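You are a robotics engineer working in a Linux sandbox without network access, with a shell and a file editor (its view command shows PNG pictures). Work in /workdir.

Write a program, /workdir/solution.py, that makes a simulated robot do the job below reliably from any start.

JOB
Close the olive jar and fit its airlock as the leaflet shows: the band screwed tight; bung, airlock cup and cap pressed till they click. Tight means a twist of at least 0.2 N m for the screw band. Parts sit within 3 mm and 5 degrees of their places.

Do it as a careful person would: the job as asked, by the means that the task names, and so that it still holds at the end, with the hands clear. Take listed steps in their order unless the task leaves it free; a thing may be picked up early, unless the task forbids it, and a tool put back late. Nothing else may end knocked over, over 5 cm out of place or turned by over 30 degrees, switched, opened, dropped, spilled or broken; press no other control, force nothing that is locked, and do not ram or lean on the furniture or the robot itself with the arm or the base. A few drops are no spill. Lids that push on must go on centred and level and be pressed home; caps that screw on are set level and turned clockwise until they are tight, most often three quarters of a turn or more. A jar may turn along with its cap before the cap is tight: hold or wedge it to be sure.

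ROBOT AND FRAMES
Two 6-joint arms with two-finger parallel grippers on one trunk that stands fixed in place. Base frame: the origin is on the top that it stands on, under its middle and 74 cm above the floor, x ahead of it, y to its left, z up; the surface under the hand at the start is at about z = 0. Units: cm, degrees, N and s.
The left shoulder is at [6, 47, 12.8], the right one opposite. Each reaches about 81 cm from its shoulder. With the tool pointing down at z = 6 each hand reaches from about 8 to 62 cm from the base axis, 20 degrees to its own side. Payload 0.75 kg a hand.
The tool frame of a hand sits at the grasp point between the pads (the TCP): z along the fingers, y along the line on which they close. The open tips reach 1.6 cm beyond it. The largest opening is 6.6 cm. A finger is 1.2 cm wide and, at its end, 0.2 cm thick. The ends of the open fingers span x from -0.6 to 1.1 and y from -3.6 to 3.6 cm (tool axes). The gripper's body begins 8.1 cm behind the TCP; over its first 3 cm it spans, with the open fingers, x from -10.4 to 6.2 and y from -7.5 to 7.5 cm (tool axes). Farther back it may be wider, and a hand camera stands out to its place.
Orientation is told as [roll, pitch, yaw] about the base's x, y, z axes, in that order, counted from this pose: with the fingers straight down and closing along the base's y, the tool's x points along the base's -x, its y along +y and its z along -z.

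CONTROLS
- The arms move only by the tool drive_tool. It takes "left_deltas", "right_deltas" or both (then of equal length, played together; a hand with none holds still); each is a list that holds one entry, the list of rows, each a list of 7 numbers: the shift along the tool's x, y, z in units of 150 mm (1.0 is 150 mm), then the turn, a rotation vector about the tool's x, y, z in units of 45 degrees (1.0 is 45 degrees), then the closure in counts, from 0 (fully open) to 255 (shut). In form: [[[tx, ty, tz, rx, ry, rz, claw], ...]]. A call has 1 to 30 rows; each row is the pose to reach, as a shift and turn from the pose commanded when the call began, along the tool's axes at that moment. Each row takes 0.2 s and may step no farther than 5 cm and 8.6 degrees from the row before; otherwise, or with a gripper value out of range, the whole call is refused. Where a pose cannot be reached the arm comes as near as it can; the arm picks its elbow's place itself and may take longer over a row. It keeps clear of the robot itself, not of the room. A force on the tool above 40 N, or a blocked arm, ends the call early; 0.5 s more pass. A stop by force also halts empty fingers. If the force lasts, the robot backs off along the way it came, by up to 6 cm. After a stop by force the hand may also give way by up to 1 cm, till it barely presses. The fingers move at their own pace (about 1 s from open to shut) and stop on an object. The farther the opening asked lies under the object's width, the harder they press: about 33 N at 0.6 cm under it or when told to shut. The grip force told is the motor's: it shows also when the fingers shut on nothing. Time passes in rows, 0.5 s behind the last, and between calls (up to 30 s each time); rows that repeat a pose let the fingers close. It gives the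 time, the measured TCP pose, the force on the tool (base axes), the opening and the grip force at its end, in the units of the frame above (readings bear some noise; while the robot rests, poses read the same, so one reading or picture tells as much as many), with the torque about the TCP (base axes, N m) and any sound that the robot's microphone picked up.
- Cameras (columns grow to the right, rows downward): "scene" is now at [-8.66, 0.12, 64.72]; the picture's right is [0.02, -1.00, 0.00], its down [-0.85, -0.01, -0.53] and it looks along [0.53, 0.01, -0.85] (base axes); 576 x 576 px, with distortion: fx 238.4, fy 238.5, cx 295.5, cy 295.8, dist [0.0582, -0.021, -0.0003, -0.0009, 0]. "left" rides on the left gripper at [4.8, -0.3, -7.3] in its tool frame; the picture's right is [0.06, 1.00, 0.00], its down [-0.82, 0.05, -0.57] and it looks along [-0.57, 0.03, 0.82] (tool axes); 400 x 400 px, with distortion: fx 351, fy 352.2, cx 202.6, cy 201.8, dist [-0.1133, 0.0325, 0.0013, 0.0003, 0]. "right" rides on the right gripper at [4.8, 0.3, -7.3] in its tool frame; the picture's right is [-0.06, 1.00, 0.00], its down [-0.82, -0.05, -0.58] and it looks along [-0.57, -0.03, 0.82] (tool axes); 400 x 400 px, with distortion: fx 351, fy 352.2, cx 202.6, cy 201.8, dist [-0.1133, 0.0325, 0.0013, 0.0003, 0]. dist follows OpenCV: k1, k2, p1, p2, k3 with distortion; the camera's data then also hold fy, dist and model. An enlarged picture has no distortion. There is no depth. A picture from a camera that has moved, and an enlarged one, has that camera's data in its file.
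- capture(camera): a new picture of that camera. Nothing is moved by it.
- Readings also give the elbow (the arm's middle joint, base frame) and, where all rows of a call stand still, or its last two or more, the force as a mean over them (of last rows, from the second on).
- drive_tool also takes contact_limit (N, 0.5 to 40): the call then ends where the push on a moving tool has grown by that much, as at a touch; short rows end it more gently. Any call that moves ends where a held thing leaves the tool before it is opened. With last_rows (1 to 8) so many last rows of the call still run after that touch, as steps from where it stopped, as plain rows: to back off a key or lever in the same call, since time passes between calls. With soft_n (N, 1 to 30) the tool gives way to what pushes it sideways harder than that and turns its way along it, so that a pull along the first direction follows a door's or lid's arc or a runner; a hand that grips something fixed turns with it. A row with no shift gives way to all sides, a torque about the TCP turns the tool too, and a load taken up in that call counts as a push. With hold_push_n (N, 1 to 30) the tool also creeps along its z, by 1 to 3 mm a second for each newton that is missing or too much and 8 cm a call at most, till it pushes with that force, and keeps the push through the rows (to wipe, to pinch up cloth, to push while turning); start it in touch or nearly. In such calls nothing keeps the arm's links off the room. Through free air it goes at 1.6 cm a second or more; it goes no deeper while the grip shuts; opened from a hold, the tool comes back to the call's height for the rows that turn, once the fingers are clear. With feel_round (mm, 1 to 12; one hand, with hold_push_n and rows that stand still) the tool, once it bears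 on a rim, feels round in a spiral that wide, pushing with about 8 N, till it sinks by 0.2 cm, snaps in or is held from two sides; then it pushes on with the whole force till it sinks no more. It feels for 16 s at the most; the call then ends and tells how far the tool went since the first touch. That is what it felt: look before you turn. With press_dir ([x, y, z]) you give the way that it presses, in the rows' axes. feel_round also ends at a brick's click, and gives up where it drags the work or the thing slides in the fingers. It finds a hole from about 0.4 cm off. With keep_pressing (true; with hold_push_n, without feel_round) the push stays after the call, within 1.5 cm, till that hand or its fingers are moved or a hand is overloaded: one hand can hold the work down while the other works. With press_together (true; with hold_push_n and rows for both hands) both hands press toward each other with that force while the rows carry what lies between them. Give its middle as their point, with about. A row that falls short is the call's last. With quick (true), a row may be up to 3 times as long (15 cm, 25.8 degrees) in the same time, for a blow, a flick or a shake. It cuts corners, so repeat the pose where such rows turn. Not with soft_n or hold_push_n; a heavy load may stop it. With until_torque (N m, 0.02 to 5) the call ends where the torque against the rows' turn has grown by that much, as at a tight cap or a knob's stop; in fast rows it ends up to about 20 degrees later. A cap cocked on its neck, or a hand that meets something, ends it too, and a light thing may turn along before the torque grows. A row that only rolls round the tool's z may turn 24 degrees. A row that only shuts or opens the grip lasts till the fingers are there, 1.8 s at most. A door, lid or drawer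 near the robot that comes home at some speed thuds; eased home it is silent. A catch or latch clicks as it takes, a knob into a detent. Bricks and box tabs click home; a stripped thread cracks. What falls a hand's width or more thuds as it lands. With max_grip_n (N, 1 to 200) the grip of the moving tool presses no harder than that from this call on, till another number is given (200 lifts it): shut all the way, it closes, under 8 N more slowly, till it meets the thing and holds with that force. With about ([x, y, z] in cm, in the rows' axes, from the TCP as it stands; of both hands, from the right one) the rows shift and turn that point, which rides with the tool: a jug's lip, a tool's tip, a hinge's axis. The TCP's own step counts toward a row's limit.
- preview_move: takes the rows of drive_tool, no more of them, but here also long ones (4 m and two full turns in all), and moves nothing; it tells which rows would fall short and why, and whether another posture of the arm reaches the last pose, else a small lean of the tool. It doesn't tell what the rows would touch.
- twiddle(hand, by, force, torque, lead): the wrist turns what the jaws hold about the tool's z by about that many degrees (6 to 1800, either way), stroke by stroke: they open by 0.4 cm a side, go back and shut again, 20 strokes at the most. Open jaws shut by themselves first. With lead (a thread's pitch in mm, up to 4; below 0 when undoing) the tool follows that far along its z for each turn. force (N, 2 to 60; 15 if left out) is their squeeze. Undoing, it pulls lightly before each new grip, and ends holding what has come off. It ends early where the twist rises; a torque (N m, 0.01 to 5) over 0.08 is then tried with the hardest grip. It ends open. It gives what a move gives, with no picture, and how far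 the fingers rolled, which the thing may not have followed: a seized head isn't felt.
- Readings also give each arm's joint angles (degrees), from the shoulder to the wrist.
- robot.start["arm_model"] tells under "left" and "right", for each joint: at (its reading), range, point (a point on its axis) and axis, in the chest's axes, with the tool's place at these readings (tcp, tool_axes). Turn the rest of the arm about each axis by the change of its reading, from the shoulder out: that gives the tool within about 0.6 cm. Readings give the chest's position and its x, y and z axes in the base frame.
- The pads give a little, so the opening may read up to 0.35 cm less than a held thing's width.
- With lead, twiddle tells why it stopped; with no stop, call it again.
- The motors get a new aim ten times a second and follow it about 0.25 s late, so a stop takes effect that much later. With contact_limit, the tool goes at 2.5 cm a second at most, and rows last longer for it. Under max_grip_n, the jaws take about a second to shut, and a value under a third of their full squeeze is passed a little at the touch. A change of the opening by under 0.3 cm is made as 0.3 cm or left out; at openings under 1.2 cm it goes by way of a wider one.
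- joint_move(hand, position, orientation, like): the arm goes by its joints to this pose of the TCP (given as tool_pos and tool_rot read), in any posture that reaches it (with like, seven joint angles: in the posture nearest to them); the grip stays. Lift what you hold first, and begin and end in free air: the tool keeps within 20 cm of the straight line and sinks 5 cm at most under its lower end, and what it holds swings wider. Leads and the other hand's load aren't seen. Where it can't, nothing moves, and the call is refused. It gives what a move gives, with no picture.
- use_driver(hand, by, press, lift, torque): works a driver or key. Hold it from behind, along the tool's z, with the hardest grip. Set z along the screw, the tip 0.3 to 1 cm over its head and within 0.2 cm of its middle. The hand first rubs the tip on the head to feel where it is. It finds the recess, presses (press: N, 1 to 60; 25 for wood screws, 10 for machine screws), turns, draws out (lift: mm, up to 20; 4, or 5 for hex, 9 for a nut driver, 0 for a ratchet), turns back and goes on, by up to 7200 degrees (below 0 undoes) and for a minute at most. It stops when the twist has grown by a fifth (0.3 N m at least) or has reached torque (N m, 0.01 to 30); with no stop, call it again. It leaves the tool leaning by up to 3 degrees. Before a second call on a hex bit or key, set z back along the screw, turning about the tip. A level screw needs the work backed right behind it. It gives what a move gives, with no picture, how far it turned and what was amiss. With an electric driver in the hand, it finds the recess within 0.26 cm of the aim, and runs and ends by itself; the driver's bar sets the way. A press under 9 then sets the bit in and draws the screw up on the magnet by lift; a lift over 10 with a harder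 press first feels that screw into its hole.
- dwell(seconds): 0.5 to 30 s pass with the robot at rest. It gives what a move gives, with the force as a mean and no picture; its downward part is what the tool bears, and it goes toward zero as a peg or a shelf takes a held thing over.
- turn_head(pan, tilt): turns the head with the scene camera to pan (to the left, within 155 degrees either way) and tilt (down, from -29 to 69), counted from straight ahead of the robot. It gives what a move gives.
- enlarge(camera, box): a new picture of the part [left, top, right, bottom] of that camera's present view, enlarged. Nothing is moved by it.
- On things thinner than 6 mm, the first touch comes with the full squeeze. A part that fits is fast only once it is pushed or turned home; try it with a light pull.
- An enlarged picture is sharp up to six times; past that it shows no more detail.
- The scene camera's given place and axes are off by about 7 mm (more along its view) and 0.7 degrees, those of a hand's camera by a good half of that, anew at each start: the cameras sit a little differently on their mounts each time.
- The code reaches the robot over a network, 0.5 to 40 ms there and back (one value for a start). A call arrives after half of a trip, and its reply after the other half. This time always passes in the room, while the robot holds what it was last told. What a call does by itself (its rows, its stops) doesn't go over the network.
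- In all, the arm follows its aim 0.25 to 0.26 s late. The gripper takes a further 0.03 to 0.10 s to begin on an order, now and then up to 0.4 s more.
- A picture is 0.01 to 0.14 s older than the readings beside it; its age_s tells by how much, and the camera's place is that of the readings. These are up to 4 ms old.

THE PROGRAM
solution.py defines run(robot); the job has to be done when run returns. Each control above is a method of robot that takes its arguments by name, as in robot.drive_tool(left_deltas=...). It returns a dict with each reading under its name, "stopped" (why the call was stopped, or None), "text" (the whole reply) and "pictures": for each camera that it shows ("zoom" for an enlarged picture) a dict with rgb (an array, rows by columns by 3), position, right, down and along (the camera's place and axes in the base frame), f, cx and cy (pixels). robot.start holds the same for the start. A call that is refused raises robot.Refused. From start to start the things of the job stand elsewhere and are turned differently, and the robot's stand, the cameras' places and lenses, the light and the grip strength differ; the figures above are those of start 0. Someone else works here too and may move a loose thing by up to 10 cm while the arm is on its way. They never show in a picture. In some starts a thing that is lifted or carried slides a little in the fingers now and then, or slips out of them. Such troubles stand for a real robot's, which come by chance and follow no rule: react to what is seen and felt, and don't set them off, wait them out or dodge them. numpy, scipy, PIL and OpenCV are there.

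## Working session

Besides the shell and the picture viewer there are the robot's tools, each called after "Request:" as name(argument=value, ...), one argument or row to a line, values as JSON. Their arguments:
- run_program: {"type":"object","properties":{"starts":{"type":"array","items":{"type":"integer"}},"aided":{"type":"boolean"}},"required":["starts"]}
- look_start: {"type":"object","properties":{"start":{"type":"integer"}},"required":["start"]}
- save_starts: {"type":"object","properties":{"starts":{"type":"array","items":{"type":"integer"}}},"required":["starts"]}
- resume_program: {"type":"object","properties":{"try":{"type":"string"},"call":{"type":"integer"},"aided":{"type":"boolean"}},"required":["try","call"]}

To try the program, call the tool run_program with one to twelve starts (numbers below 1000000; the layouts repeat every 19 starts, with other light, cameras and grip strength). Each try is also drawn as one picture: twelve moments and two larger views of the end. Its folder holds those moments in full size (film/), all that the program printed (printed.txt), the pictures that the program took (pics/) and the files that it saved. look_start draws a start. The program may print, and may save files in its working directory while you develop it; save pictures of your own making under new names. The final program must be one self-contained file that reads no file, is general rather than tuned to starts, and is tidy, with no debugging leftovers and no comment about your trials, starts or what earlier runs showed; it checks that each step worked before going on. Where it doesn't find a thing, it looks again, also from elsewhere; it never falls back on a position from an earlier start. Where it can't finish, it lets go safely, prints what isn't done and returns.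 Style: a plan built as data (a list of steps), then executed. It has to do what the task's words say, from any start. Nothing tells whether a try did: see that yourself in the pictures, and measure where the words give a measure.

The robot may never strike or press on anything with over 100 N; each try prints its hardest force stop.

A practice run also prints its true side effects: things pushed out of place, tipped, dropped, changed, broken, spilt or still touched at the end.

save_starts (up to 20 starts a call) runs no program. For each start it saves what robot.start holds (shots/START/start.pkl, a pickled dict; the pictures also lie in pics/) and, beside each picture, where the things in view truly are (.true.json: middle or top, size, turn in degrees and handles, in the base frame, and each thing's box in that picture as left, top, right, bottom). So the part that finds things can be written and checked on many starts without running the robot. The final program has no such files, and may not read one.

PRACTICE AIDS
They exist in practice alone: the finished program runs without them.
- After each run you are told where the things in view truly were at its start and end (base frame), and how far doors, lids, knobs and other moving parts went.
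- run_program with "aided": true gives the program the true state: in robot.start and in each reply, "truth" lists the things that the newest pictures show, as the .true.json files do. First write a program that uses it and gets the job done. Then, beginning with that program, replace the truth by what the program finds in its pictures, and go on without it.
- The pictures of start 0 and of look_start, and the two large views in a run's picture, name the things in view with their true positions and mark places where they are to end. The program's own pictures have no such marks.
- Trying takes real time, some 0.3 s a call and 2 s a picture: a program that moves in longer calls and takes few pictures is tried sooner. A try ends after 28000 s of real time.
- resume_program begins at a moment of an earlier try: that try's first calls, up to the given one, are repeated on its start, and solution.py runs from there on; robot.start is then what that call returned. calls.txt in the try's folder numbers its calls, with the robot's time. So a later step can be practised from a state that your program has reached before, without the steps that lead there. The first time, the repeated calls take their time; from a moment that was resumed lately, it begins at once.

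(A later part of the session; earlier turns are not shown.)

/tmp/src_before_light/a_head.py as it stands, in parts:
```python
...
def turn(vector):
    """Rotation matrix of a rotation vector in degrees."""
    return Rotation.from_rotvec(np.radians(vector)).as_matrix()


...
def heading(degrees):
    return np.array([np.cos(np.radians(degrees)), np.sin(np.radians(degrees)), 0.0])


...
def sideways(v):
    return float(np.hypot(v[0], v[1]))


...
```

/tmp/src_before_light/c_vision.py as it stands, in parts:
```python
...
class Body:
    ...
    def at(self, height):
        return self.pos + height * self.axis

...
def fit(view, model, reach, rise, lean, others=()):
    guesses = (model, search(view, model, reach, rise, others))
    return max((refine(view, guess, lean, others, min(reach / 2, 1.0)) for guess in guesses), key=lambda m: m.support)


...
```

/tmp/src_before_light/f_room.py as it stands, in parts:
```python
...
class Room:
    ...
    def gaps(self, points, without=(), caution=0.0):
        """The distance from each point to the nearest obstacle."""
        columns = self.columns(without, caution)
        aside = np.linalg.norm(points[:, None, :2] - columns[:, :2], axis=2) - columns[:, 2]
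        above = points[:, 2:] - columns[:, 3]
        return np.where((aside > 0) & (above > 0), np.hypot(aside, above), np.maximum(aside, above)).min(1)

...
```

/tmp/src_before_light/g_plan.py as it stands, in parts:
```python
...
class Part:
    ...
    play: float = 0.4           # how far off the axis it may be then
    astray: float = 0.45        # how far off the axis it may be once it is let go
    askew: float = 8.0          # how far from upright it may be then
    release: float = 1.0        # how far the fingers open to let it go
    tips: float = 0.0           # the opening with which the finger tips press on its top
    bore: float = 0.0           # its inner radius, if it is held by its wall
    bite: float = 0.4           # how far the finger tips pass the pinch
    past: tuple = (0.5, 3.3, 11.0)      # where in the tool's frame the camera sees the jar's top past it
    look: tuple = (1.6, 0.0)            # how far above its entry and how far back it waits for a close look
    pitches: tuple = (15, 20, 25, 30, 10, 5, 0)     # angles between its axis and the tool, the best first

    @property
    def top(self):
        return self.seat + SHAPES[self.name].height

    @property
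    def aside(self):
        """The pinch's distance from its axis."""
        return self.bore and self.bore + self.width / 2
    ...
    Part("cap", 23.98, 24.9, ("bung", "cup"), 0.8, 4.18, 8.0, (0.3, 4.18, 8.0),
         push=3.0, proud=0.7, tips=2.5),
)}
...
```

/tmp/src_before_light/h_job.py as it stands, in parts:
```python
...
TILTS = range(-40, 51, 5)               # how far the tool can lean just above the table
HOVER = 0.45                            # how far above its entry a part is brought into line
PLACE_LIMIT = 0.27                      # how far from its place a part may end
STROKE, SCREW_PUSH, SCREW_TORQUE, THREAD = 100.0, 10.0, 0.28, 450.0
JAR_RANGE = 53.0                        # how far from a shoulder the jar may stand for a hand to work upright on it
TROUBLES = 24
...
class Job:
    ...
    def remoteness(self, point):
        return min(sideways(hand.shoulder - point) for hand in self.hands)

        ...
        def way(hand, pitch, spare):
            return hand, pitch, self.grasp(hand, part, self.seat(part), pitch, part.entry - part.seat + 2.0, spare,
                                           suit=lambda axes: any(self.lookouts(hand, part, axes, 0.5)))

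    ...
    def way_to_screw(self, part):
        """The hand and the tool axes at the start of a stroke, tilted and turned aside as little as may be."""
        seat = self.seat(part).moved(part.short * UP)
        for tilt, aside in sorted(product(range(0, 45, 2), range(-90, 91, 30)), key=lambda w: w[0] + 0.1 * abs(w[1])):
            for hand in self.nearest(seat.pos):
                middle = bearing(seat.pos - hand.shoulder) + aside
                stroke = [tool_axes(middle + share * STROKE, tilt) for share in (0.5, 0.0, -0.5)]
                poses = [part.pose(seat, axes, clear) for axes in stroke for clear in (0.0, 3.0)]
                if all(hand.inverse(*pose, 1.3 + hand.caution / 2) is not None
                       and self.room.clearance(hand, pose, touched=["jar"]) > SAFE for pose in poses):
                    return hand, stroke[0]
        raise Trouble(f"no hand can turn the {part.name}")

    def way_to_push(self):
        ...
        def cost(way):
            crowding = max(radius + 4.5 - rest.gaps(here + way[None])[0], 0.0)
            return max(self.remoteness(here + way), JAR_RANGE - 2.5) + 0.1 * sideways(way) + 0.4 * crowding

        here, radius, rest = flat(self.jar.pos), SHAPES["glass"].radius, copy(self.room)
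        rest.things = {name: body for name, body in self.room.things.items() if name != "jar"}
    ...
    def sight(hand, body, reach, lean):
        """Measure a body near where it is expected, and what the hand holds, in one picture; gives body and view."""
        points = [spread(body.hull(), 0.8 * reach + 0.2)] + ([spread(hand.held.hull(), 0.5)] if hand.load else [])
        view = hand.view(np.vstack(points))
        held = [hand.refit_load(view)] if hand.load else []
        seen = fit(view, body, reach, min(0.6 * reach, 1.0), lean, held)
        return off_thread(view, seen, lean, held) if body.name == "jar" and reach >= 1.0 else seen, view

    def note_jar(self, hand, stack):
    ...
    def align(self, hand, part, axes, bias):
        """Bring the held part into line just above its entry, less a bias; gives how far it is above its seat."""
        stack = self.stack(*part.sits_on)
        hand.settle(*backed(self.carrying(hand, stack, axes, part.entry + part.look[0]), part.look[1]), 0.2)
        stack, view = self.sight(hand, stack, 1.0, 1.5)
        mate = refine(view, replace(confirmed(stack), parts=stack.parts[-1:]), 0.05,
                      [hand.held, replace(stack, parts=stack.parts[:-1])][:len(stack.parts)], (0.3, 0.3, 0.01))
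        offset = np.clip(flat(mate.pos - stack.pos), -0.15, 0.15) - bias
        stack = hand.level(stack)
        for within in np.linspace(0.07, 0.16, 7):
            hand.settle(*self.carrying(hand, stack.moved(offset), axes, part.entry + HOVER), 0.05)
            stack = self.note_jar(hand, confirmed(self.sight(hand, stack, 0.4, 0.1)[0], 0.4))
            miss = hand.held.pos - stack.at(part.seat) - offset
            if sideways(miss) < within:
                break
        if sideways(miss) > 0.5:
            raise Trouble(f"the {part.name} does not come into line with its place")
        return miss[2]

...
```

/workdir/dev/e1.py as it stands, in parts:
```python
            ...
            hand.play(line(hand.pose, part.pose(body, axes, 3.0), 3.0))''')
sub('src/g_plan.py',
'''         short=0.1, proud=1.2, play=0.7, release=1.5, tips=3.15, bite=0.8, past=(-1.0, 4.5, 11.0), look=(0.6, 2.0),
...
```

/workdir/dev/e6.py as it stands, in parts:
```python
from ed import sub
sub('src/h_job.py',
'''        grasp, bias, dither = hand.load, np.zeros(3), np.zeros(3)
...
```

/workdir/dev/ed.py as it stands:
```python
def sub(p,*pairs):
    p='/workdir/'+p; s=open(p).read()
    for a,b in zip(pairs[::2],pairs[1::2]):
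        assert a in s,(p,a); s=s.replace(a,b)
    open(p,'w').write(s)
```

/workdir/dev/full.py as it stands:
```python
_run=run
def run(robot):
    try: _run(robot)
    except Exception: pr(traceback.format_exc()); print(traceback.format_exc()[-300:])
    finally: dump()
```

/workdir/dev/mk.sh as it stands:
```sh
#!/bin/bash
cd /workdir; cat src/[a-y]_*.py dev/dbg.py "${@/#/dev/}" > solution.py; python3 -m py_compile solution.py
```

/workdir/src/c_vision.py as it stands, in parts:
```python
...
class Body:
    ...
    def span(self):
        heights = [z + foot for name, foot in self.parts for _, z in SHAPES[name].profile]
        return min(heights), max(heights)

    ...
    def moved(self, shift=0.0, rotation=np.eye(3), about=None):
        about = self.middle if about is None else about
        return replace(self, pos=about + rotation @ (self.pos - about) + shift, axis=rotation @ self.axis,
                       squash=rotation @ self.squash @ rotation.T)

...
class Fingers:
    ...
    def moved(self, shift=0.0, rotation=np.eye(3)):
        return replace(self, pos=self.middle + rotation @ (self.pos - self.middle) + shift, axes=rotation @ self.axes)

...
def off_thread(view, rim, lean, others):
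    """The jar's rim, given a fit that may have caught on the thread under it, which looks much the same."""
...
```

```bash
cd /workdir/runs && for d in 03[59]_* 05[12]_*; do s=${d##*start}; m=$((s%19)); if [ $m = 0 -o $m = 7 -o $m = 13 ]; then echo "== $d layout $m: $(tr '\n' ';' < $d/printed.txt | cut -c1-400) strokes $(grep -c STROKE $d/log.txt) t=$(tail -1 $d/log.txt | cut -c1-12)"; fi; done; grep -E "JAR|start_afresh|SURVEY" 054_start95/log.txt | cut -c1-120 | head -14
```

```text
== 035_start13 layout 13: screw band: the left arm does not reach its goal;put cap: the cap does not lie in its place;done; strokes 8 t=[452 916] be
== 035_start7 layout 7: screw band: the left arm does not reach its goal;centre float: the float is not where it was expected;centre float: the float is not where it was expected;centre float: the float is not where it was expected;centre float: the float is not where it was expected;centre float: the float is not where it was expected;centre float: the float is not where it was expected;centre float: the float is not wh strokes 9 t=[637 1237] b
== 039_start19 layout 0: put seal: the left hand has lost what it held;put seal: the seal is not in the left hand;put seal: the seal is not in the left hand;put seal: the seal is not where it was expected;put seal: the left hand has lost what it held;put seal: the seal does not lie in its place;screw band: the right arm does not reach its goal;done; strokes 9 t=[578 1216] b
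== 039_start26 layout 7: put lid: the lid does not lie in its place;screw band: the left arm does not reach its goal;done; strokes 10 t=[523 1087] b
== 039_start32 layout 13: put band: the band does not lie in its place;put band: the band is nowhere to be seen;screw band: the left arm does not reach its goal;done; strokes 8 t=[531 1084] b
== 051_start38 layout 0: screw band: the right arm does not reach its goal;done; strokes 9 t=[427 806] be
== 051_start45 layout 7: screw band: the left arm does not reach its goal;screw band: the band does not get tight;put cap: the cap does not go into its place;done; strokes 11 t=[551 1079] b
== 052_start51 layout 13: put weight: the place of the weight is not to be seen;put weight: the right arm does not reach its goal;put weight: the left arm does not reach its goal;put weight: no hand can reach the place of the weight;put weight: no hand can reach the place of the weight;put weight: no hand can reach the place of the weight;put weight: no hand can reach the place of the weight;put weight: no hand can reach t strokes 0 t=[508 1495] T
== 052_start57 layout 0: put weight: the weight is not where it was expected;screw band: the right arm does not reach its goal;done; strokes 9 t=[400 805] be
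[0 0] start_afresh 0
[3 6]    TRUE JAR [35.8, -1.9, 8.3, -153.0, 0]
[6 6] SURVEY jar[37.01 -2.27]s0:0.82 float[23.08  1.68]s0:0.98 lid[30.46 13.44]s0:0.97 bung[ 26.64 -24.8 ]s0:0.97 cap[ 2
[13 38]    TRUE JAR [30.4, -1.3, 8.3, -159.0, 0]
[16 38] SURVEY jar[31.56 -1.52]s0:0.81 lid[30.46 13.44]s0:0.97 bung[ 26.64 -24.8 ]s0:0.97 float[23.08  1.68]s0:0.97 seal
[20 63] start_afresh 0
[28 70] SURVEY jar[31.79 -1.18]s0:0.83 lid[30.46 13.44]s0:0.98 bung[ 26.64 -24.8 ]s0:0.97 float[23.08  1.68]s0:0.97 seal
[136 263]    TRUE seal [ 0.   0.  16.4] tilt 1; lid [ 0.   0.1 17.3] tilt 1; band [ 0.   0.  16.8] tilt 0 yaw 175.0; JAR
[156 306] start_afresh 5
[164 314] SURVEY jar[31.79 -1.49]s0:0.82 bung[ 26.64 -24.8 ]s0:0.97 float[23.08  1.67]s0:0.97 cap[ 26.83 -31.36]s0:0.96 
[221 445]    TRUE band [ 0.   0.  16.3] tilt 0 yaw 100.0; JAR [30.4, -1.2, 8.3, -160.0, 0]
[245 492]    TRUE weight [-0.1  0.3 14.4] tilt 0; lid [-0.1  0.2 17.2] tilt 0; band [ 0.   0.  16.2] tilt 0 yaw -27.0; J
```

```bash
cd /workdir && cat > /tmp/e.py <<'E'
from ed import sub
sub('src/g_plan.py',
'''    look: tuple = (1.6, 0.0)            # how far above its entry and how far back it waits for a close look
''','''    look: tuple = (1.6, 0.0)            # how far above its entry and how far back it waits for a close look
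    hover: float = 0.45                 # how far above its entry it is brought into line
''',
'''         push=3.0, proud=0.7, tips=2.5),''','''         push=3.0, proud=0.7, tips=2.5, hover=1.25),''')
sub('src/h_job.py',
'''HOVER = 0.45                            # how far above its entry a part is brought into line
''','',
'part.entry + HOVER)','part.entry + part.hover)',
'1.3 + hand.caution / 2','1.8 + hand.caution / 2',
'''        return off_thread(view, seen, lean, held) if body.name == "jar" and reach >= 1.0 else seen, view
''','''        if body.name == "jar" and reach >= 1.0:
            seen = off_thread(view, seen, lean, held)
        elif len(body.parts) > 1 and lean > 1.0 and seen.support < 0.7:
            guesses = [body.moved(0.0, turn(4.0 * heading(a)), body.at(body.span[1])) for a in range(0, 360, 90)]
            other = max((fit(view, guess, reach, 0.6, lean, held) for guess in guesses), key=lambda found: found.credit)
            seen = other if other.credit > seen.credit + 0.15 else seen
        return seen, view
''',
'''            crowding = max(radius + 4.5 - rest.gaps(here + way[None])[0], 0.0)
            return max(self.remoteness(here + way), JAR_RANGE - 2.5) + 0.1 * sideways(way) + 0.4 * crowding
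''','''            crowding = max(radius + 4.5 - rest.gaps(here + way[None])[0], 0.0)
            length = max(0.1 * sideways(way), 0.6 * sideways(way) - 2.0)
            return max(self.remoteness(here + way), JAR_RANGE - 2.5) + length + 0.4 * crowding
''')
E
PYTHONPATH=dev python3 /tmp/e.py; awk 'length>120 {print FILENAME": "FNR}' src/*.py; cd dev; cat t_push.py; time python3 t_push.py
```

```text
from feas import *
def one(s):
    job=mk(s); p0=job.jar.pos.copy(); out=[]
    for far,a in product((0,5,7.5,10),range(-90,91,30)):
        p=p0+far*heading(a); job.jar.pos=p
        if job.room.gaps(p[None],['jar']).min()<5.0 or job.remoteness(p)<JAR_RANGE: continue
        o=f"{s} {p[:2]} d {job.remoteness(p):.1f}"
        for _ in range(4):
            t=time.time(); w=job.way_to_push()
            if not w: o+=' NONE'; break
            h,poses,goal=w
            h.link.state[h.side+'_tool_pos']=list(h.home[0])
            try: job.room.route(h,poses[0]); r=''
            except Trouble: r='NOROUTE'
            o+=f" -> {h.side} az {bearing(goal-job.jar.pos):.0f} far {sideways(goal-job.jar.pos):.0f} tilt {angle(-UP,poses[0][1][:,2]):.0f} d {job.remoteness(goal):.1f} {r} ({time.time()-t:.1f}s)"
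            job.jar.pos=goal
            if job.remoteness(goal)<JAR_RANGE: break
        out.append(o)
    return '\n'.join(out)
if __name__=='__main__':
    with mp.Pool(2) as p:
        for r in p.imap(one,(0,2,3,7,13,15)): print(r,flush=True)
0 [35.8 -1.9] d 54.1 -> right az 180 far 4 tilt 60 d 52.0  (0.6s)
0 [35.8 -1.9] d 54.1 -> right az 180 far 4 tilt 60 d 52.0  (0.6s)
0 [35.8 -1.9] d 54.1 -> right az 180 far 4 tilt 60 d 52.0  (0.6s)
0 [35.8 -1.9] d 54.1 -> right az 180 far 4 tilt 60 d 52.0  (0.6s)
0 [35.8 -1.9] d 54.1 -> right az 180 far 4 tilt 60 d 52.0  (0.6s)
0 [35.8 -1.9] d 54.1 -> right az 180 far 4 tilt 60 d 52.0  (0.6s)
0 [35.8 -1.9] d 54.1 -> right az 180 far 4 tilt 60 d 52.0  (0.6s)
0 [40.13 -4.4 ] d 54.6 -> left az -90 far 4 tilt 60 d 51.5  (0.7s)
0 [40.8 -1.9] d 57.0 -> right az 130 far 7 tilt 60 d 53.1  (1.1s) -> right az 150 far 3 tilt 60 d 50.4  (0.5s)
0 [40.13  0.6 ] d 57.6 -> right az 130 far 6 tilt 60 d 51.6  (0.6s)
0 [38.3   2.43] d 55.1 -> right az 130 far 4 tilt 60 d 51.1  (0.5s)
0 [35.8  3.1] d 53.1 -> right az 170 far 4 tilt 60 d 50.4  (0.4s)
0 [42.3  -5.65] d 55.0 -> left az -80 far 4 tilt 60 d 52.6  (0.8s)
0 [43.3 -1.9] d 58.5 -> right az 130 far 11 tilt 60 d 50.5  (1.0s)
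0 [42.3   1.85] d 58.0 -> right az 140 far 7 tilt 60 d 51.1  (0.5s)
0 [39.55  4.6 ] d 54.1 -> right az 150 far 4 tilt 60 d 50.4  (0.4s)
0 [44.46 -6.9 ] d 55.6 -> left az -80 far 4 tilt 60 d 53.3  (0.8s) -> left az -90 far 4 tilt 60 d 50.7  (0.9s)
0 [45.8 -1.9] d 60.2 -> right az 140 far 12 tilt 60 d 51.3  (1.0s)
0 [44.46  3.1 ] d 58.4 -> right az 150 far 8 tilt 60 d 50.9  (0.5s)
0 [40.8   6.76] d 53.2 -> right az 160 far 4 tilt 70 d 49.8  (0.4s)
2 [31.3  -0.07] d 53.3 -> left az -100 far 4 tilt 60 d 49.5  (0.6s)
2 [35.3  -0.65] d 54.8 -> left az -130 far 4 tilt 60 d 50.9  (0.6s)
2 [38.8 -4.4] d 53.8 -> left az -130 far 3 tilt 60 d 50.8  (0.5s)
3 [34.33 -0.3 ] d 54.6 -> right az 100 far 5 tilt 60 d 50.5  (0.7s)
3 [35.   2.2] d 53.4 -> right az 110 far 3 tilt 60 d 50.4  (0.6s)
3 [36.5  -1.55] d 54.7 -> right az 130 far 7 tilt 60 d 50.4  (1.0s)
3 [37.5  2.2] d 54.8 -> right az 130 far 4 tilt 60 d 50.8  (0.6s)
3 [38.66 -2.8 ] d 55.0 -> left az -70 far 4 tilt 60 d 52.9  (1.6s)
3 [40.   2.2] d 56.2 -> right az 150 far 6 tilt 60 d 50.7  (0.6s)
7 [40.8  3.8] d 55.5 -> right az 140 far 5 tilt 60 d 50.6  (0.4s)
7 [40.8  3.8] d 55.5 -> right az 140 far 5 tilt 60 d 50.6  (0.4s)
7 [40.8  3.8] d 55.5 -> right az 140 far 5 tilt 60 d 50.6  (0.5s)
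7 [40.8  3.8] d 55.5 -> right az 140 far 5 tilt 60 d 50.6  (0.4s)
7 [40.8  3.8] d 55.5 -> right az 140 far 5 tilt 60 d 50.6  (0.4s)
7 [40.8  3.8] d 55.5 -> right az 140 far 5 tilt 60 d 50.6  (0.4s)
7 [40.8  3.8] d 55.5 -> right az 140 far 5 tilt 60 d 50.6  (0.4s)
7 [40.8 -1.2] d 57.5 -> right az 150 far 6 tilt 60 d 54.0  (1.4s) -> right az 170 far 5 tilt 60 d 50.7  (0.8s)
7 [43.3  -0.53] d 59.6 -> right az 150 far 10 tilt 60 d 51.3  (0.6s)
7 [45.13  1.3 ] d 60.2 -> right az 140 far 9 tilt 60 d 51.3  (0.5s)
7 [43.3   8.13] d 53.9 -> right az 110 far 4 tilt 60 d 50.2  (0.4s)
7 [44.55 -2.7 ] d 58.7 -> right az 130 far 8 tilt 60 d 54.9  (0.9s) -> right az 140 far 4 tilt 60 d 51.0  (0.5s)
7 [44.55 10.3 ] d 53.2 -> right az 100 far 4 tilt 60 d 50.1  (0.5s)
7 [45.8  -4.86] d 58.0 -> left az -90 far 10 tilt 60 d 51.2  (0.4s)
7 [49.46 -1.2 ] d 63.1 -> right az 150 far 11 tilt 60 d 54.5  (0.6s) -> right az 140 far 4 tilt 60 d 50.6  (0.5s)
13 [41.7  5.1] d 55.1 -> right az 150 far 5 tilt 60 d 50.4  (0.4s)
13 [41.7  5.1] d 55.1 -> right az 150 far 5 tilt 60 d 50.4  (0.4s)
13 [41.7  5.1] d 55.1 -> right az 150 far 5 tilt 60 d 50.4  (0.4s)
13 [41.7  5.1] d 55.1 -> right az 150 far 5 tilt 60 d 50.4  (0.4s)
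13 [41.7  5.1] d 55.1 -> right az 150 far 5 tilt 60 d 50.4  (0.4s)
13 [41.7  5.1] d 55.1 -> right az 150 far 5 tilt 60 d 50.4  (0.4s)
13 [41.7  5.1] d 55.1 -> right az 150 far 5 tilt 60 d 50.4  (0.4s)
13 [41.7  0.1] d 58.9 -> right az 140 far 6 tilt 60 d 53.1  (0.9s) -> right az 80 far 3 tilt 60 d 51.1  (0.5s)
13 [44.2   0.77] d 60.0 -> right az 140 far 9 tilt 60 d 51.2  (0.6s)
13 [46.03  2.6 ] d 59.8 -> right az 150 far 10 tilt 60 d 50.4  (0.5s)
13 [44.2   9.43] d 53.6 NONE
13 [41.7 -2.4] d 57.1 -> right az 150 far 7 tilt 60 d 54.6  (1.2s) -> right az 90 far 5 tilt 60 d 50.5  (0.5s)
13 [45.45 -1.4 ] d 60.3 -> right az 130 far 10 tilt 60 d 52.4  (0.5s)
13 [48.2   1.35] d 62.2 -> right az 150 far 12 tilt 60 d 50.8  (0.5s)
13 [46.7  -3.56] d 59.5 -> left az -90 far 11 tilt 60 d 52.1  (0.4s)
13 [50.36  0.1 ] d 64.6 -> left az -70 far 4 tilt 60 d 63.0  (1.1s) -> right az 140 far 13 tilt 60 d 55.4  (0.9s) -> right az 150 far 5 tilt 60 d 50.7  (0.4s)
15 [34.73 -0.5 ] d 54.7 -> left az -130 far 4 tilt 60 d 50.7  (0.6s)
15 [32.9   1.33] d 53.0 -> left az -110 far 5 tilt 60 d 50.4  (0.6s)
15 [37.9 -3. ] d 54.3 -> left az -130 far 4 tilt 60 d 50.4  (0.5s)
15 [36.9   0.75] d 55.6 -> left az -130 far 6 tilt 60 d 50.9  (0.6s)
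15 [40.4 -3. ] d 55.8 -> left az -110 far 4 tilt 60 d 52.1  (0.7s)
real	0m25.917s
user	0m45.336s
sys	0m0.095s
```

```bash
cd /workdir && sed -i 's/^JAR_RANGE = 53.0 /JAR_RANGE = 53.5 /; s/JAR_RANGE - 2.5)/JAR_RANGE - 2.2)/' src/h_job.py && grep -n JAR_RANGE src/h_job.py && dev/mk.sh full.py
```

```text
9:JAR_RANGE = 53.5                        # how far from a shoulder the jar may stand for a hand to work upright on it
155:            return max(self.remoteness(here + way), JAR_RANGE - 2.2) + length + 0.4 * crowding
517:            way = self.way_to_push() if self.remoteness(self.jar.pos) > JAR_RANGE else None
```

Request:
run_program(
  starts=[63,124,187,242,293,165,156,160,196,106,186,149],
  aided=true,
)

```text
start 63: the program ran to its end; ended at 2344 s after 690 calls; force stops 0; side effects: none; picture: runs/066_start63/film.png
truly, at the start (base frame, cm): olive jar middle [23.5, 3.2, 8.3], turned -113.0 degrees; stoneware weight middle [42.1, 39.9, 1.3], turned -113.0 degrees; rubber seal middle [11.4, 26.7, 0.4], turned -106.0 degrees; lid with a hole middle [32.7, 18.8, 1.1], turned 166.0 degrees; airlock float middle [41.5, -31.8, 1.7], turned -125.0 degrees; screw band middle [32.8, 35.4, 0.9], turned 73.0 degrees; rubber bung middle [11.9, 10.2, 1.3], turned -87.0 degrees; airlock cup middle [43.9, -12.3, 1.8], turned -148.0 degrees; airlock cap middle [38.1, -1.0, 0.6], turned -75.0 degrees; airlock holder middle [35.5, -11.0, 1.1], turned -90.0 degrees; leaflet middle [63.8, 22.2, 13.3], turned -81.0 degrees
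truly, at the end (base frame, cm): olive jar middle [23.5, 3.2, 8.3], turned -113.0 degrees; stoneware weight middle [23.5, 3.3, 14.4], turned -144.0 degrees; rubber seal middle [11.4, 26.7, 0.4], turned -106.0 degrees; lid with a hole middle [32.7, 18.8, 1.1], turned 166.0 degrees; airlock float middle [41.5, -31.8, 1.7], turned -125.0 degrees; screw band middle [32.8, 35.4, 0.9], turned 73.0 degrees; rubber bung middle [11.9, 10.2, 1.3], turned -87.0 degrees; airlock cup middle [43.9, -12.3, 1.8], turned -148.0 degrees; airlock cap middle [38.1, -1.0, 0.6], turned -75.0 degrees; airlock holder middle [35.5, -11.0, 1.1], turned -90.0 degrees
put seal: the seal is not where it was expected
put seal: the seal is not where it was expected
put seal: the seal is not where it was expected
put seal: the seal is nowhere to be seen
put seal: the seal is not where it was expected
put seal: the seal is not where it was expected
put seal: the seal is not where it was expected
put seal: the seal is nowhere to be seen
put seal: the seal is not where it was expected
put seal: the seal is not where it was expected
put seal: the seal is not where it was expected
put seal: the seal is nowhere to be seen
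put seal: the seal is not where it was expected
put seal: the seal is not where it was expected
put seal: the seal is not where it was expected
put seal: the seal is nowhere to be seen
put seal: the seal is not where it was expected
put seal: the seal is not where it was expected
put seal: the seal is not where it was expected
put seal: the seal is nowhere to be seen
put seal: the seal is not where it was expected
put seal: the seal is not where it was expected
put seal: the seal is not where it was expected
put seal: the seal is nowhere to be seen
not done: put seal, flatten seal, put lid, put band, screw band, put bung, click bung, put cup, click cup, put float, centre float, put cap, click cap

start 124: the program ran to its end; ended at 781 s after 415 calls; force stops 0; side effects: none; picture: runs/066_start124/film.png
truly, at the start (base frame, cm): olive jar middle [19.6, -4.5, 8.3], turned -38.0 degrees; stoneware weight middle [31.6, 6.3, 1.3], turned 93.0 degrees; rubber seal middle [37.8, -15.8, 0.4], turned 16.0 degrees; lid with a hole middle [7.3, -17.9, 1.1], turned 111.0 degrees; airlock float middle [32.7, -35.2, 1.7], turned 37.0 degrees; screw band middle [20.3, 24.1, 0.9], turned -84.0 degrees; rubber bung middle [13.8, -28.1, 1.3], turned -131.0 degrees; airlock cup middle [1.9, -32.0, 1.8], turned -53.0 degrees; airlock cap middle [24.1, -30.6, 0.6], turned 20.0 degrees; airlock holder middle [25.5, -21.0, 1.1], turned -90.0 degrees; leaflet middle [53.0, 23.1, 13.3], turned -83.0 degrees
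truly, at the end (base frame, cm): olive jar middle [19.5, -4.6, 8.3], turned -39.0 degrees; lid with a hole middle [19.4, -4.5, 17.2], turned 84.0 degrees; screw band middle [19.5, -4.6, 16.2], turned -73.0 degrees; rubber bung middle [19.4, -4.5, 18.4], turned 127.0 degrees; airlock cup middle [19.4, -4.5, 21.4], turned -102.0 degrees; airlock cap middle [19.4, -4.5, 24.6], turned 47.0 degrees; airlock holder middle [25.5, -21.0, 1.1], turned -90.0 degrees; leaflet middle [53.0, 23.1, 13.3], turned -83.0 degrees
put bung: the bung is not where it was expected
done

start 187: the program ran to its end; ended at 729 s after 384 calls; force stops 0; side effects: none; picture: runs/066_start187/film.png
truly, at the start (base frame, cm): olive jar middle [25.4, 5.2, 8.3], turned -68.0 degrees; stoneware weight middle [9.1, -7.2, 1.3], turned 123.0 degrees; rubber seal middle [21.9, 27.1, 0.4], turned -94.0 degrees; lid with a hole middle [39.3, 4.2, 1.1], turned 176.0 degrees; airlock float middle [26.3, -7.4, 1.7], turned -73.0 degrees; screw band middle [32.9, 35.1, 0.9], turned -68.0 degrees; rubber bung middle [9.8, 4.2, 1.3], turned 146.0 degrees; airlock cup middle [18.8, -18.3, 1.8], turned 115.0 degrees; airlock cap middle [28.9, -39.8, 0.6], turned -92.0 degrees; airlock holder middle [30.5, -16.0, 1.1], turned -90.0 degrees; leaflet middle [58.8, 28.1, 13.3], turned -81.0 degrees
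truly, at the end (base frame, cm): olive jar middle [25.4, 5.2, 8.3], turned -68.0 degrees; stoneware weight middle [25.2, 5.1, 14.4], turned 130.0 degrees; rubber seal middle [25.3, 5.2, 16.3], turned -107.0 degrees; lid with a hole middle [25.3, 5.3, 17.2], turned -124.0 degrees; screw band middle [25.4, 5.2, 16.2], turned 78.0 degrees; rubber bung middle [25.3, 5.3, 18.4], turned -176.0 degrees; airlock cup middle [25.3, 5.3, 21.4], turned -109.0 degrees; airlock cap middle [25.3, 5.3, 24.6], turned 112.0 degrees; leaflet middle [58.8, 28.1, 13.3], turned -81.0 degrees; airlock holder middle [30.5, -16.0, 1.1], turned -90.0 degrees
done

start 242: the program ran to its end; ended at 1086 s after 508 calls; force stops 0; side effects: none; picture: runs/066_start242/film.png
truly, at the start (base frame, cm): olive jar middle [21.8, 5.1, 8.3], turned -43.0 degrees; stoneware weight middle [43.1, 28.3, 1.3], turned -103.0 degrees; rubber seal middle [4.0, 32.7, 0.4], turned 42.0 degrees; lid with a hole middle [8.6, 10.5, 1.1], turned 178.0 degrees; airlock float middle [27.6, -23.7, 1.7], turned 172.0 degrees; screw band middle [43.7, 12.1, 0.9], turned 83.0 degrees; rubber bung middle [35.5, 0.1, 1.3], turned -24.0 degrees; airlock cup middle [48.6, -7.0, 1.8], turned 79.0 degrees; airlock cap middle [14.0, -16.6, 0.6], turned 103.0 degrees; airlock holder middle [30.5, -11.0, 1.1], turned -90.0 degrees; leaflet middle [60.6, 23.8, 13.3], turned -87.0 degrees
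truly, at the end (base frame, cm): olive jar middle [21.8, 5.1, 8.3], turned -43.0 degrees; lid with a hole middle [21.7, 5.1, 17.2], turned -160.0 degrees; airlock float middle [21.7, 5.1, 22.1], turned 32.0 degrees; screw band middle [21.8, 5.1, 16.2], turned -129.0 degrees; rubber bung middle [21.7, 5.1, 18.4], turned 48.0 degrees; airlock cup middle [21.7, 5.1, 21.4], turned -96.0 degrees; airlock cap middle [21.7, 5.1, 24.6], turned 117.0 degrees; leaflet middle [60.6, 23.8, 13.3], turned -87.0 degrees
put seal: the seal is not where it was expected
put seal: the seal is not where it was expected
flatten seal: the seal is not where it was expected
put seal: the seal is nowhere to be seen
flatten seal: the seal is not where it was expected
put lid: the lid is not where it was expected
done

start 293: the program ran to its end; ended at 1099 s after 621 calls; force stops 0; side effects: none; picture: runs/066_start293/film.png
truly, at the start (base frame, cm): olive jar middle [27.6, -8.0, 8.3], turned -98.0 degrees; stoneware weight middle [12.9, 2.6, 1.3], turned 97.0 degrees; rubber seal middle [38.6, 0.2, 0.4], turned -93.0 degrees; lid with a hole middle [14.3, 29.9, 1.1], turned -12.0 degrees; airlock float middle [26.2, -34.2, 1.7], turned 27.0 degrees; screw band middle [38.4, 15.5, 0.9], turned 5.0 degrees; rubber bung middle [37.5, -32.8, 1.3], turned 27.0 degrees; airlock cup middle [45.3, -8.3, 1.8], turned 167.0 degrees; airlock cap middle [18.8, -21.5, 0.6], turned -34.0 degrees; airlock holder middle [35.5, -21.0, 1.1], turned -90.0 degrees
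truly, at the end (base frame, cm): olive jar middle [27.3, -8.3, 8.3], turned -97.0 degrees; lid with a hole middle [27.4, -8.4, 17.2], turned 123.0 degrees; screw band middle [27.3, -8.3, 16.2], turned 141.0 degrees; rubber bung middle [27.4, -8.4, 18.4], turned 62.0 degrees; airlock cup middle [27.4, -8.4, 21.4], turned -127.0 degrees; airlock cap middle [27.4, -8.4, 24.6], turned -61.0 degrees; airlock holder middle [35.5, -21.0, 1.1], turned -90.0 degrees
done

start 165: the program ran to its end; ended at 1277 s after 659 calls; force stops 1, the hardest at 40 N; side effects: none; picture: runs/066_start165/film.png
truly, at the start (base frame, cm): olive jar middle [41.7, 5.1, 8.3], turned 17.0 degrees; stoneware weight middle [19.9, -7.4, 1.3], turned 83.0 degrees; rubber seal middle [41.8, 19.4, 0.4], turned -33.0 degrees; lid with a hole middle [26.1, 1.3, 1.1], turned 16.0 degrees; airlock float middle [35.9, -22.2, 1.7], turned -161.0 degrees; screw band middle [31.1, 40.0, 0.9], turned -33.0 degrees; rubber bung middle [54.0, -20.7, 1.3], turned -98.0 degrees; airlock cup middle [26.4, 15.6, 1.8], turned 99.0 degrees; airlock cap middle [16.1, -23.5, 0.6], turned -17.0 degrees; airlock holder middle [35.5, -11.0, 1.1], turned -90.0 degrees; leaflet middle [61.6, 30.4, 13.3], turned -92.0 degrees
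truly, at the end (base frame, cm): olive jar middle [40.8, 5.6, 8.3], turned 16.0 degrees; stoneware weight middle [40.7, 5.5, 14.4], turned 109.0 degrees; lid with a hole middle [40.9, 5.6, 17.2], turned -6.0 degrees; screw band middle [40.8, 5.6, 16.2], turned -89.0 degrees; rubber bung middle [40.9, 5.6, 18.4], turned -146.0 degrees; airlock cup middle [40.9, 5.6, 21.4], turned 126.0 degrees; airlock cap middle [40.9, 5.6, 24.6], turned 33.0 degrees; leaflet middle [61.6, 30.4, 13.3], turned -92.0 degrees
screw band: the left arm does not reach its goal
click bung: the left arm stopped in row 15 (left hand): the force on the tool passed its limit at 40 N (the readings are from after the stop); the commanded pose is now the measured one
put cup: the left arm does not reach its goal
done

start 156: the program ran to its end; ended at 857 s after 447 calls; force stops 0; side effects: none; picture: runs/066_start156/film.png
truly, at the start (base frame, cm): olive jar middle [24.5, 10.4, 8.3], turned 9.0 degrees; stoneware weight middle [24.0, 27.7, 1.3], turned 175.0 degrees; rubber seal middle [9.1, 25.2, 0.4], turned -80.0 degrees; lid with a hole middle [38.2, 8.9, 1.1], turned 15.0 degrees; airlock float middle [13.2, -20.2, 1.7], turned -71.0 degrees; screw band middle [28.1, 36.6, 0.9], turned 87.0 degrees; rubber bung middle [15.6, -10.1, 1.3], turned 3.0 degrees; airlock cup middle [35.4, -18.6, 1.8], turned -22.0 degrees; airlock cap middle [23.3, -32.5, 0.6], turned 102.0 degrees; airlock holder middle [30.5, -6.0, 1.1], turned -90.0 degrees; leaflet middle [56.2, 28.3, 13.3], turned -91.0 degrees
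truly, at the end (base frame, cm): olive jar middle [24.5, 10.5, 8.3], turned 8.0 degrees; stoneware weight middle [24.3, 10.5, 14.4], turned 158.0 degrees; rubber seal middle [24.6, 10.5, 16.3], turned -64.0 degrees; lid with a hole middle [24.6, 10.5, 17.2], turned -106.0 degrees; screw band middle [24.5, 10.5, 16.2], turned -151.0 degrees; rubber bung middle [24.6, 10.5, 18.4], turned 4.0 degrees; airlock cup middle [24.6, 10.5, 21.4], turned -100.0 degrees; airlock cap middle [24.6, 10.5, 24.6], turned 156.0 degrees; leaflet middle [56.2, 28.3, 13.3], turned -91.0 degrees
done

start 160: the program ran to its end; ended at 842 s after 458 calls; force stops 0; side effects: none; picture: runs/066_start160/film.png
truly, at the start (base frame, cm): olive jar middle [27.6, -8.0, 8.3], turned -98.0 degrees; stoneware weight middle [12.9, 2.6, 1.3], turned 97.0 degrees; rubber seal middle [38.6, 0.2, 0.4], turned -93.0 degrees; lid with a hole middle [14.3, 29.9, 1.1], turned -12.0 degrees; airlock float middle [26.2, -34.2, 1.7], turned 27.0 degrees; screw band middle [38.4, 15.5, 0.9], turned 5.0 degrees; rubber bung middle [37.5, -32.8, 1.3], turned 27.0 degrees; airlock cup middle [45.3, -8.3, 1.8], turned 167.0 degrees; airlock cap middle [18.8, -21.5, 0.6], turned -34.0 degrees; airlock holder middle [35.5, -21.0, 1.1], turned -90.0 degrees
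truly, at the end (base frame, cm): olive jar middle [27.3, -8.3, 8.3], turned -101.0 degrees; stoneware weight middle [27.3, -8.3, 14.4], turned 17.0 degrees; lid with a hole middle [27.3, -8.3, 17.2], turned -147.0 degrees; screw band middle [27.3, -8.3, 16.2], turned -29.0 degrees; rubber bung middle [27.3, -8.3, 18.4], turned 49.0 degrees; airlock cup middle [27.3, -8.3, 21.4], turned -153.0 degrees; airlock cap middle [27.3, -8.3, 24.6], turned -52.0 degrees; airlock holder middle [35.5, -21.0, 1.1], turned -90.0 degrees
done

start 196: the program ran to its end; ended at 923 s after 478 calls; force stops 0; side effects: none; picture: runs/066_start196/film.png
truly, at the start (base frame, cm): olive jar middle [23.5, 3.2, 8.3], turned -113.0 degrees; stoneware weight middle [42.1, 39.9, 1.3], turned -113.0 degrees; rubber seal middle [11.4, 26.7, 0.4], turned -106.0 degrees; lid with a hole middle [32.7, 18.8, 1.1], turned 166.0 degrees; airlock float middle [41.5, -31.8, 1.7], turned -125.0 degrees; screw band middle [32.8, 35.4, 0.9], turned 73.0 degrees; rubber bung middle [11.9, 10.2, 1.3], turned -87.0 degrees; airlock cup middle [43.9, -12.3, 1.8], turned -148.0 degrees; airlock cap middle [38.1, -1.0, 0.6], turned -75.0 degrees; airlock holder middle [35.5, -11.0, 1.1], turned -90.0 degrees; leaflet middle [63.8, 22.2, 13.3], turned -81.0 degrees
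truly, at the end (base frame, cm): olive jar middle [23.6, 3.3, 8.3], turned -113.0 degrees; stoneware weight middle [23.6, 3.2, 14.4], turned 121.0 degrees; lid with a hole middle [23.5, 3.4, 17.2], turned 145.0 degrees; screw band middle [23.6, 3.3, 16.2], turned -157.0 degrees; rubber bung middle [23.5, 3.4, 18.4], turned -75.0 degrees; airlock cup middle [23.5, 3.4, 21.4], turned -116.0 degrees; airlock cap middle [23.5, 3.4, 24.6], turned -21.0 degrees
put weight: the left hand has lost what it held
done

start 106: the program ran to its end; ended at 856 s after 446 calls; force stops 0; side effects: oj lock is still touched; picture: runs/066_start106/film.png
truly, at the start (base frame, cm): olive jar middle [27.9, -6.1, 8.3], turned -101.0 degrees; stoneware weight middle [14.6, -19.1, 1.3], turned -106.0 degrees; rubber seal middle [27.0, 30.2, 0.4], turned -1.0 degrees; lid with a hole middle [39.1, 15.9, 1.1], turned 92.0 degrees; airlock float middle [7.2, -20.1, 1.7], turned 162.0 degrees; screw band middle [40.0, -2.3, 0.9], turned -165.0 degrees; rubber bung middle [53.2, -34.3, 1.3], turned 44.0 degrees; airlock cup middle [48.6, -15.3, 1.8], turned -63.0 degrees; airlock cap middle [22.1, -27.8, 0.6], turned -99.0 degrees; airlock holder middle [35.5, -21.0, 1.1], turned -90.0 degrees
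truly, at the end (base frame, cm): olive jar middle [27.9, -6.3, 8.3], turned -104.0 degrees; stoneware weight middle [27.8, -6.3, 14.4], turned -132.0 degrees; lid with a hole middle [27.8, -6.3, 17.2], turned 65.0 degrees; airlock float middle [7.2, -20.1, 1.7], turned 162.0 degrees; screw band middle [27.9, -6.3, 16.2], turned 152.0 degrees; rubber bung middle [27.8, -6.3, 18.4], turned 91.0 degrees; airlock cup middle [28.3, -4.3, 41.7], turned -28.0 degrees; airlock cap middle [22.1, -27.8, 0.6], turned -99.0 degrees; airlock holder middle [35.4, -21.0, 1.1], turned -90.0 degrees
put cup: the cup is not where it was expected
put cup: the right hand has lost what it held
put cup: the cup does not go into its place
put cup: no hand can bring the cup to a better place
put cup: no hand can bring the cup to a better place
put cup: no hand can bring the cup to a better place
put cup: no hand can bring the cup to a better place
put cup: no hand can bring the cup to a better place
put cup: no hand can bring the cup to a better place
put cup: no hand can bring the cup to a better place
put cup: no hand can bring the cup to a better place
put cup: no hand can bring the cup to a better place
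put cup: no hand can bring the cup to a better place
put cup: no hand can bring the cup to a better place
put cup: no hand can bring the cup to a better place
put cup: no hand can bring the cup to a better place
put cup: no hand can bring the cup to a better place
put cup: no hand can bring the cup to a better place
put cup: no hand can bring the cup to a better place
put cup: no hand can bring the cup to a better place
put cup: no hand can bring the cup to a better place
put cup: no hand can bring the cup to a better place
put cup: no hand can bring the cup to a better place
put cup: no hand can bring the cup to a better place
withdrawing: no hand can bring the cup to a better place
withdrawing: no hand can bring the cup to a better place
withdrawing: no hand can bring the cup to a better place
withdrawing: no hand can bring the cup to a better place
not done: put cup, click cup, put float, centre float, put cap, click cap

start 186: the program ran to its end; ended at 785 s after 430 calls; force stops 0; side effects: none; picture: runs/066_start186/film.png
truly, at the start (base frame, cm): olive jar middle [30.4, -3.0, 8.3], turned -150.0 degrees; stoneware weight middle [17.9, 6.8, 1.3], turned 53.0 degrees; rubber seal middle [31.3, 9.8, 0.4], turned -83.0 degrees; lid with a hole middle [48.5, -15.6, 1.1], turned 140.0 degrees; airlock float middle [19.7, -14.2, 1.7], turned -104.0 degrees; screw band middle [15.2, 19.0, 0.9], turned 57.0 degrees; rubber bung middle [42.8, 6.6, 1.3], turned 146.0 degrees; airlock cup middle [28.8, -42.5, 1.8], turned -51.0 degrees; airlock cap middle [12.4, -11.8, 0.6], turned 42.0 degrees; airlock holder middle [35.5, -21.0, 1.1], turned -90.0 degrees; leaflet middle [67.1, 17.5, 13.3], turned -83.0 degrees
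truly, at the end (base frame, cm): olive jar middle [30.4, -3.0, 8.3], turned -150.0 degrees; stoneware weight middle [30.4, -2.8, 14.4], turned 95.0 degrees; lid with a hole middle [30.3, -2.9, 17.2], turned 166.0 degrees; screw band middle [30.4, -3.0, 16.2], turned 74.0 degrees; rubber bung middle [30.3, -2.9, 18.4], turned 137.0 degrees; airlock cup middle [30.3, -2.9, 21.4], turned -142.0 degrees; airlock cap middle [30.3, -2.9, 24.6], turned 19.0 degrees; airlock holder middle [35.5, -21.0, 1.1], turned -90.0 degrees
put cup: the right arm does not reach its goal
done

start 149: the program ran to its end; ended at 883 s after 460 calls; force stops 0; side effects: none; picture: runs/066_start149/film.png
truly, at the start (base frame, cm): olive jar middle [25.4, 5.1, 8.3], turned -68.0 degrees; stoneware weight middle [9.1, -7.2, 1.3], turned 123.0 degrees; rubber seal middle [21.9, 27.1, 0.4], turned -94.0 degrees; lid with a hole middle [39.3, 4.2, 1.1], turned 176.0 degrees; airlock float middle [26.3, -7.4, 1.7], turned -73.0 degrees; screw band middle [32.9, 35.1, 0.9], turned -68.0 degrees; rubber bung middle [9.8, 4.2, 1.3], turned 146.0 degrees; airlock cup middle [18.8, -18.3, 1.8], turned 115.0 degrees; airlock cap middle [28.9, -39.8, 0.6], turned -92.0 degrees; airlock holder middle [30.5, -16.0, 1.1], turned -90.0 degrees; leaflet middle [58.8, 28.1, 13.3], turned -81.0 degrees
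truly, at the end (base frame, cm): olive jar middle [25.3, 5.2, 8.3], turned -70.0 degrees; stoneware weight middle [25.3, 5.2, 14.4], turned -143.0 degrees; rubber seal middle [25.3, 5.3, 16.3], turned -56.0 degrees; lid with a hole middle [25.4, 5.3, 17.2], turned -132.0 degrees; airlock float middle [25.4, 5.2, 22.1], turned -19.0 degrees; screw band middle [25.3, 5.2, 16.2], turned 69.0 degrees; rubber bung middle [25.4, 5.3, 18.4], turned -176.0 degrees; airlock cup middle [25.4, 5.3, 21.4], turned -129.0 degrees; airlock cap middle [25.4, 5.3, 24.6], turned 113.0 degrees; leaflet middle [58.8, 28.1, 13.3], turned -81.0 degrees; airlock holder middle [30.5, -16.0, 1.1], turned -90.0 degrees
put seal: the seal is not where it was expected
done
```

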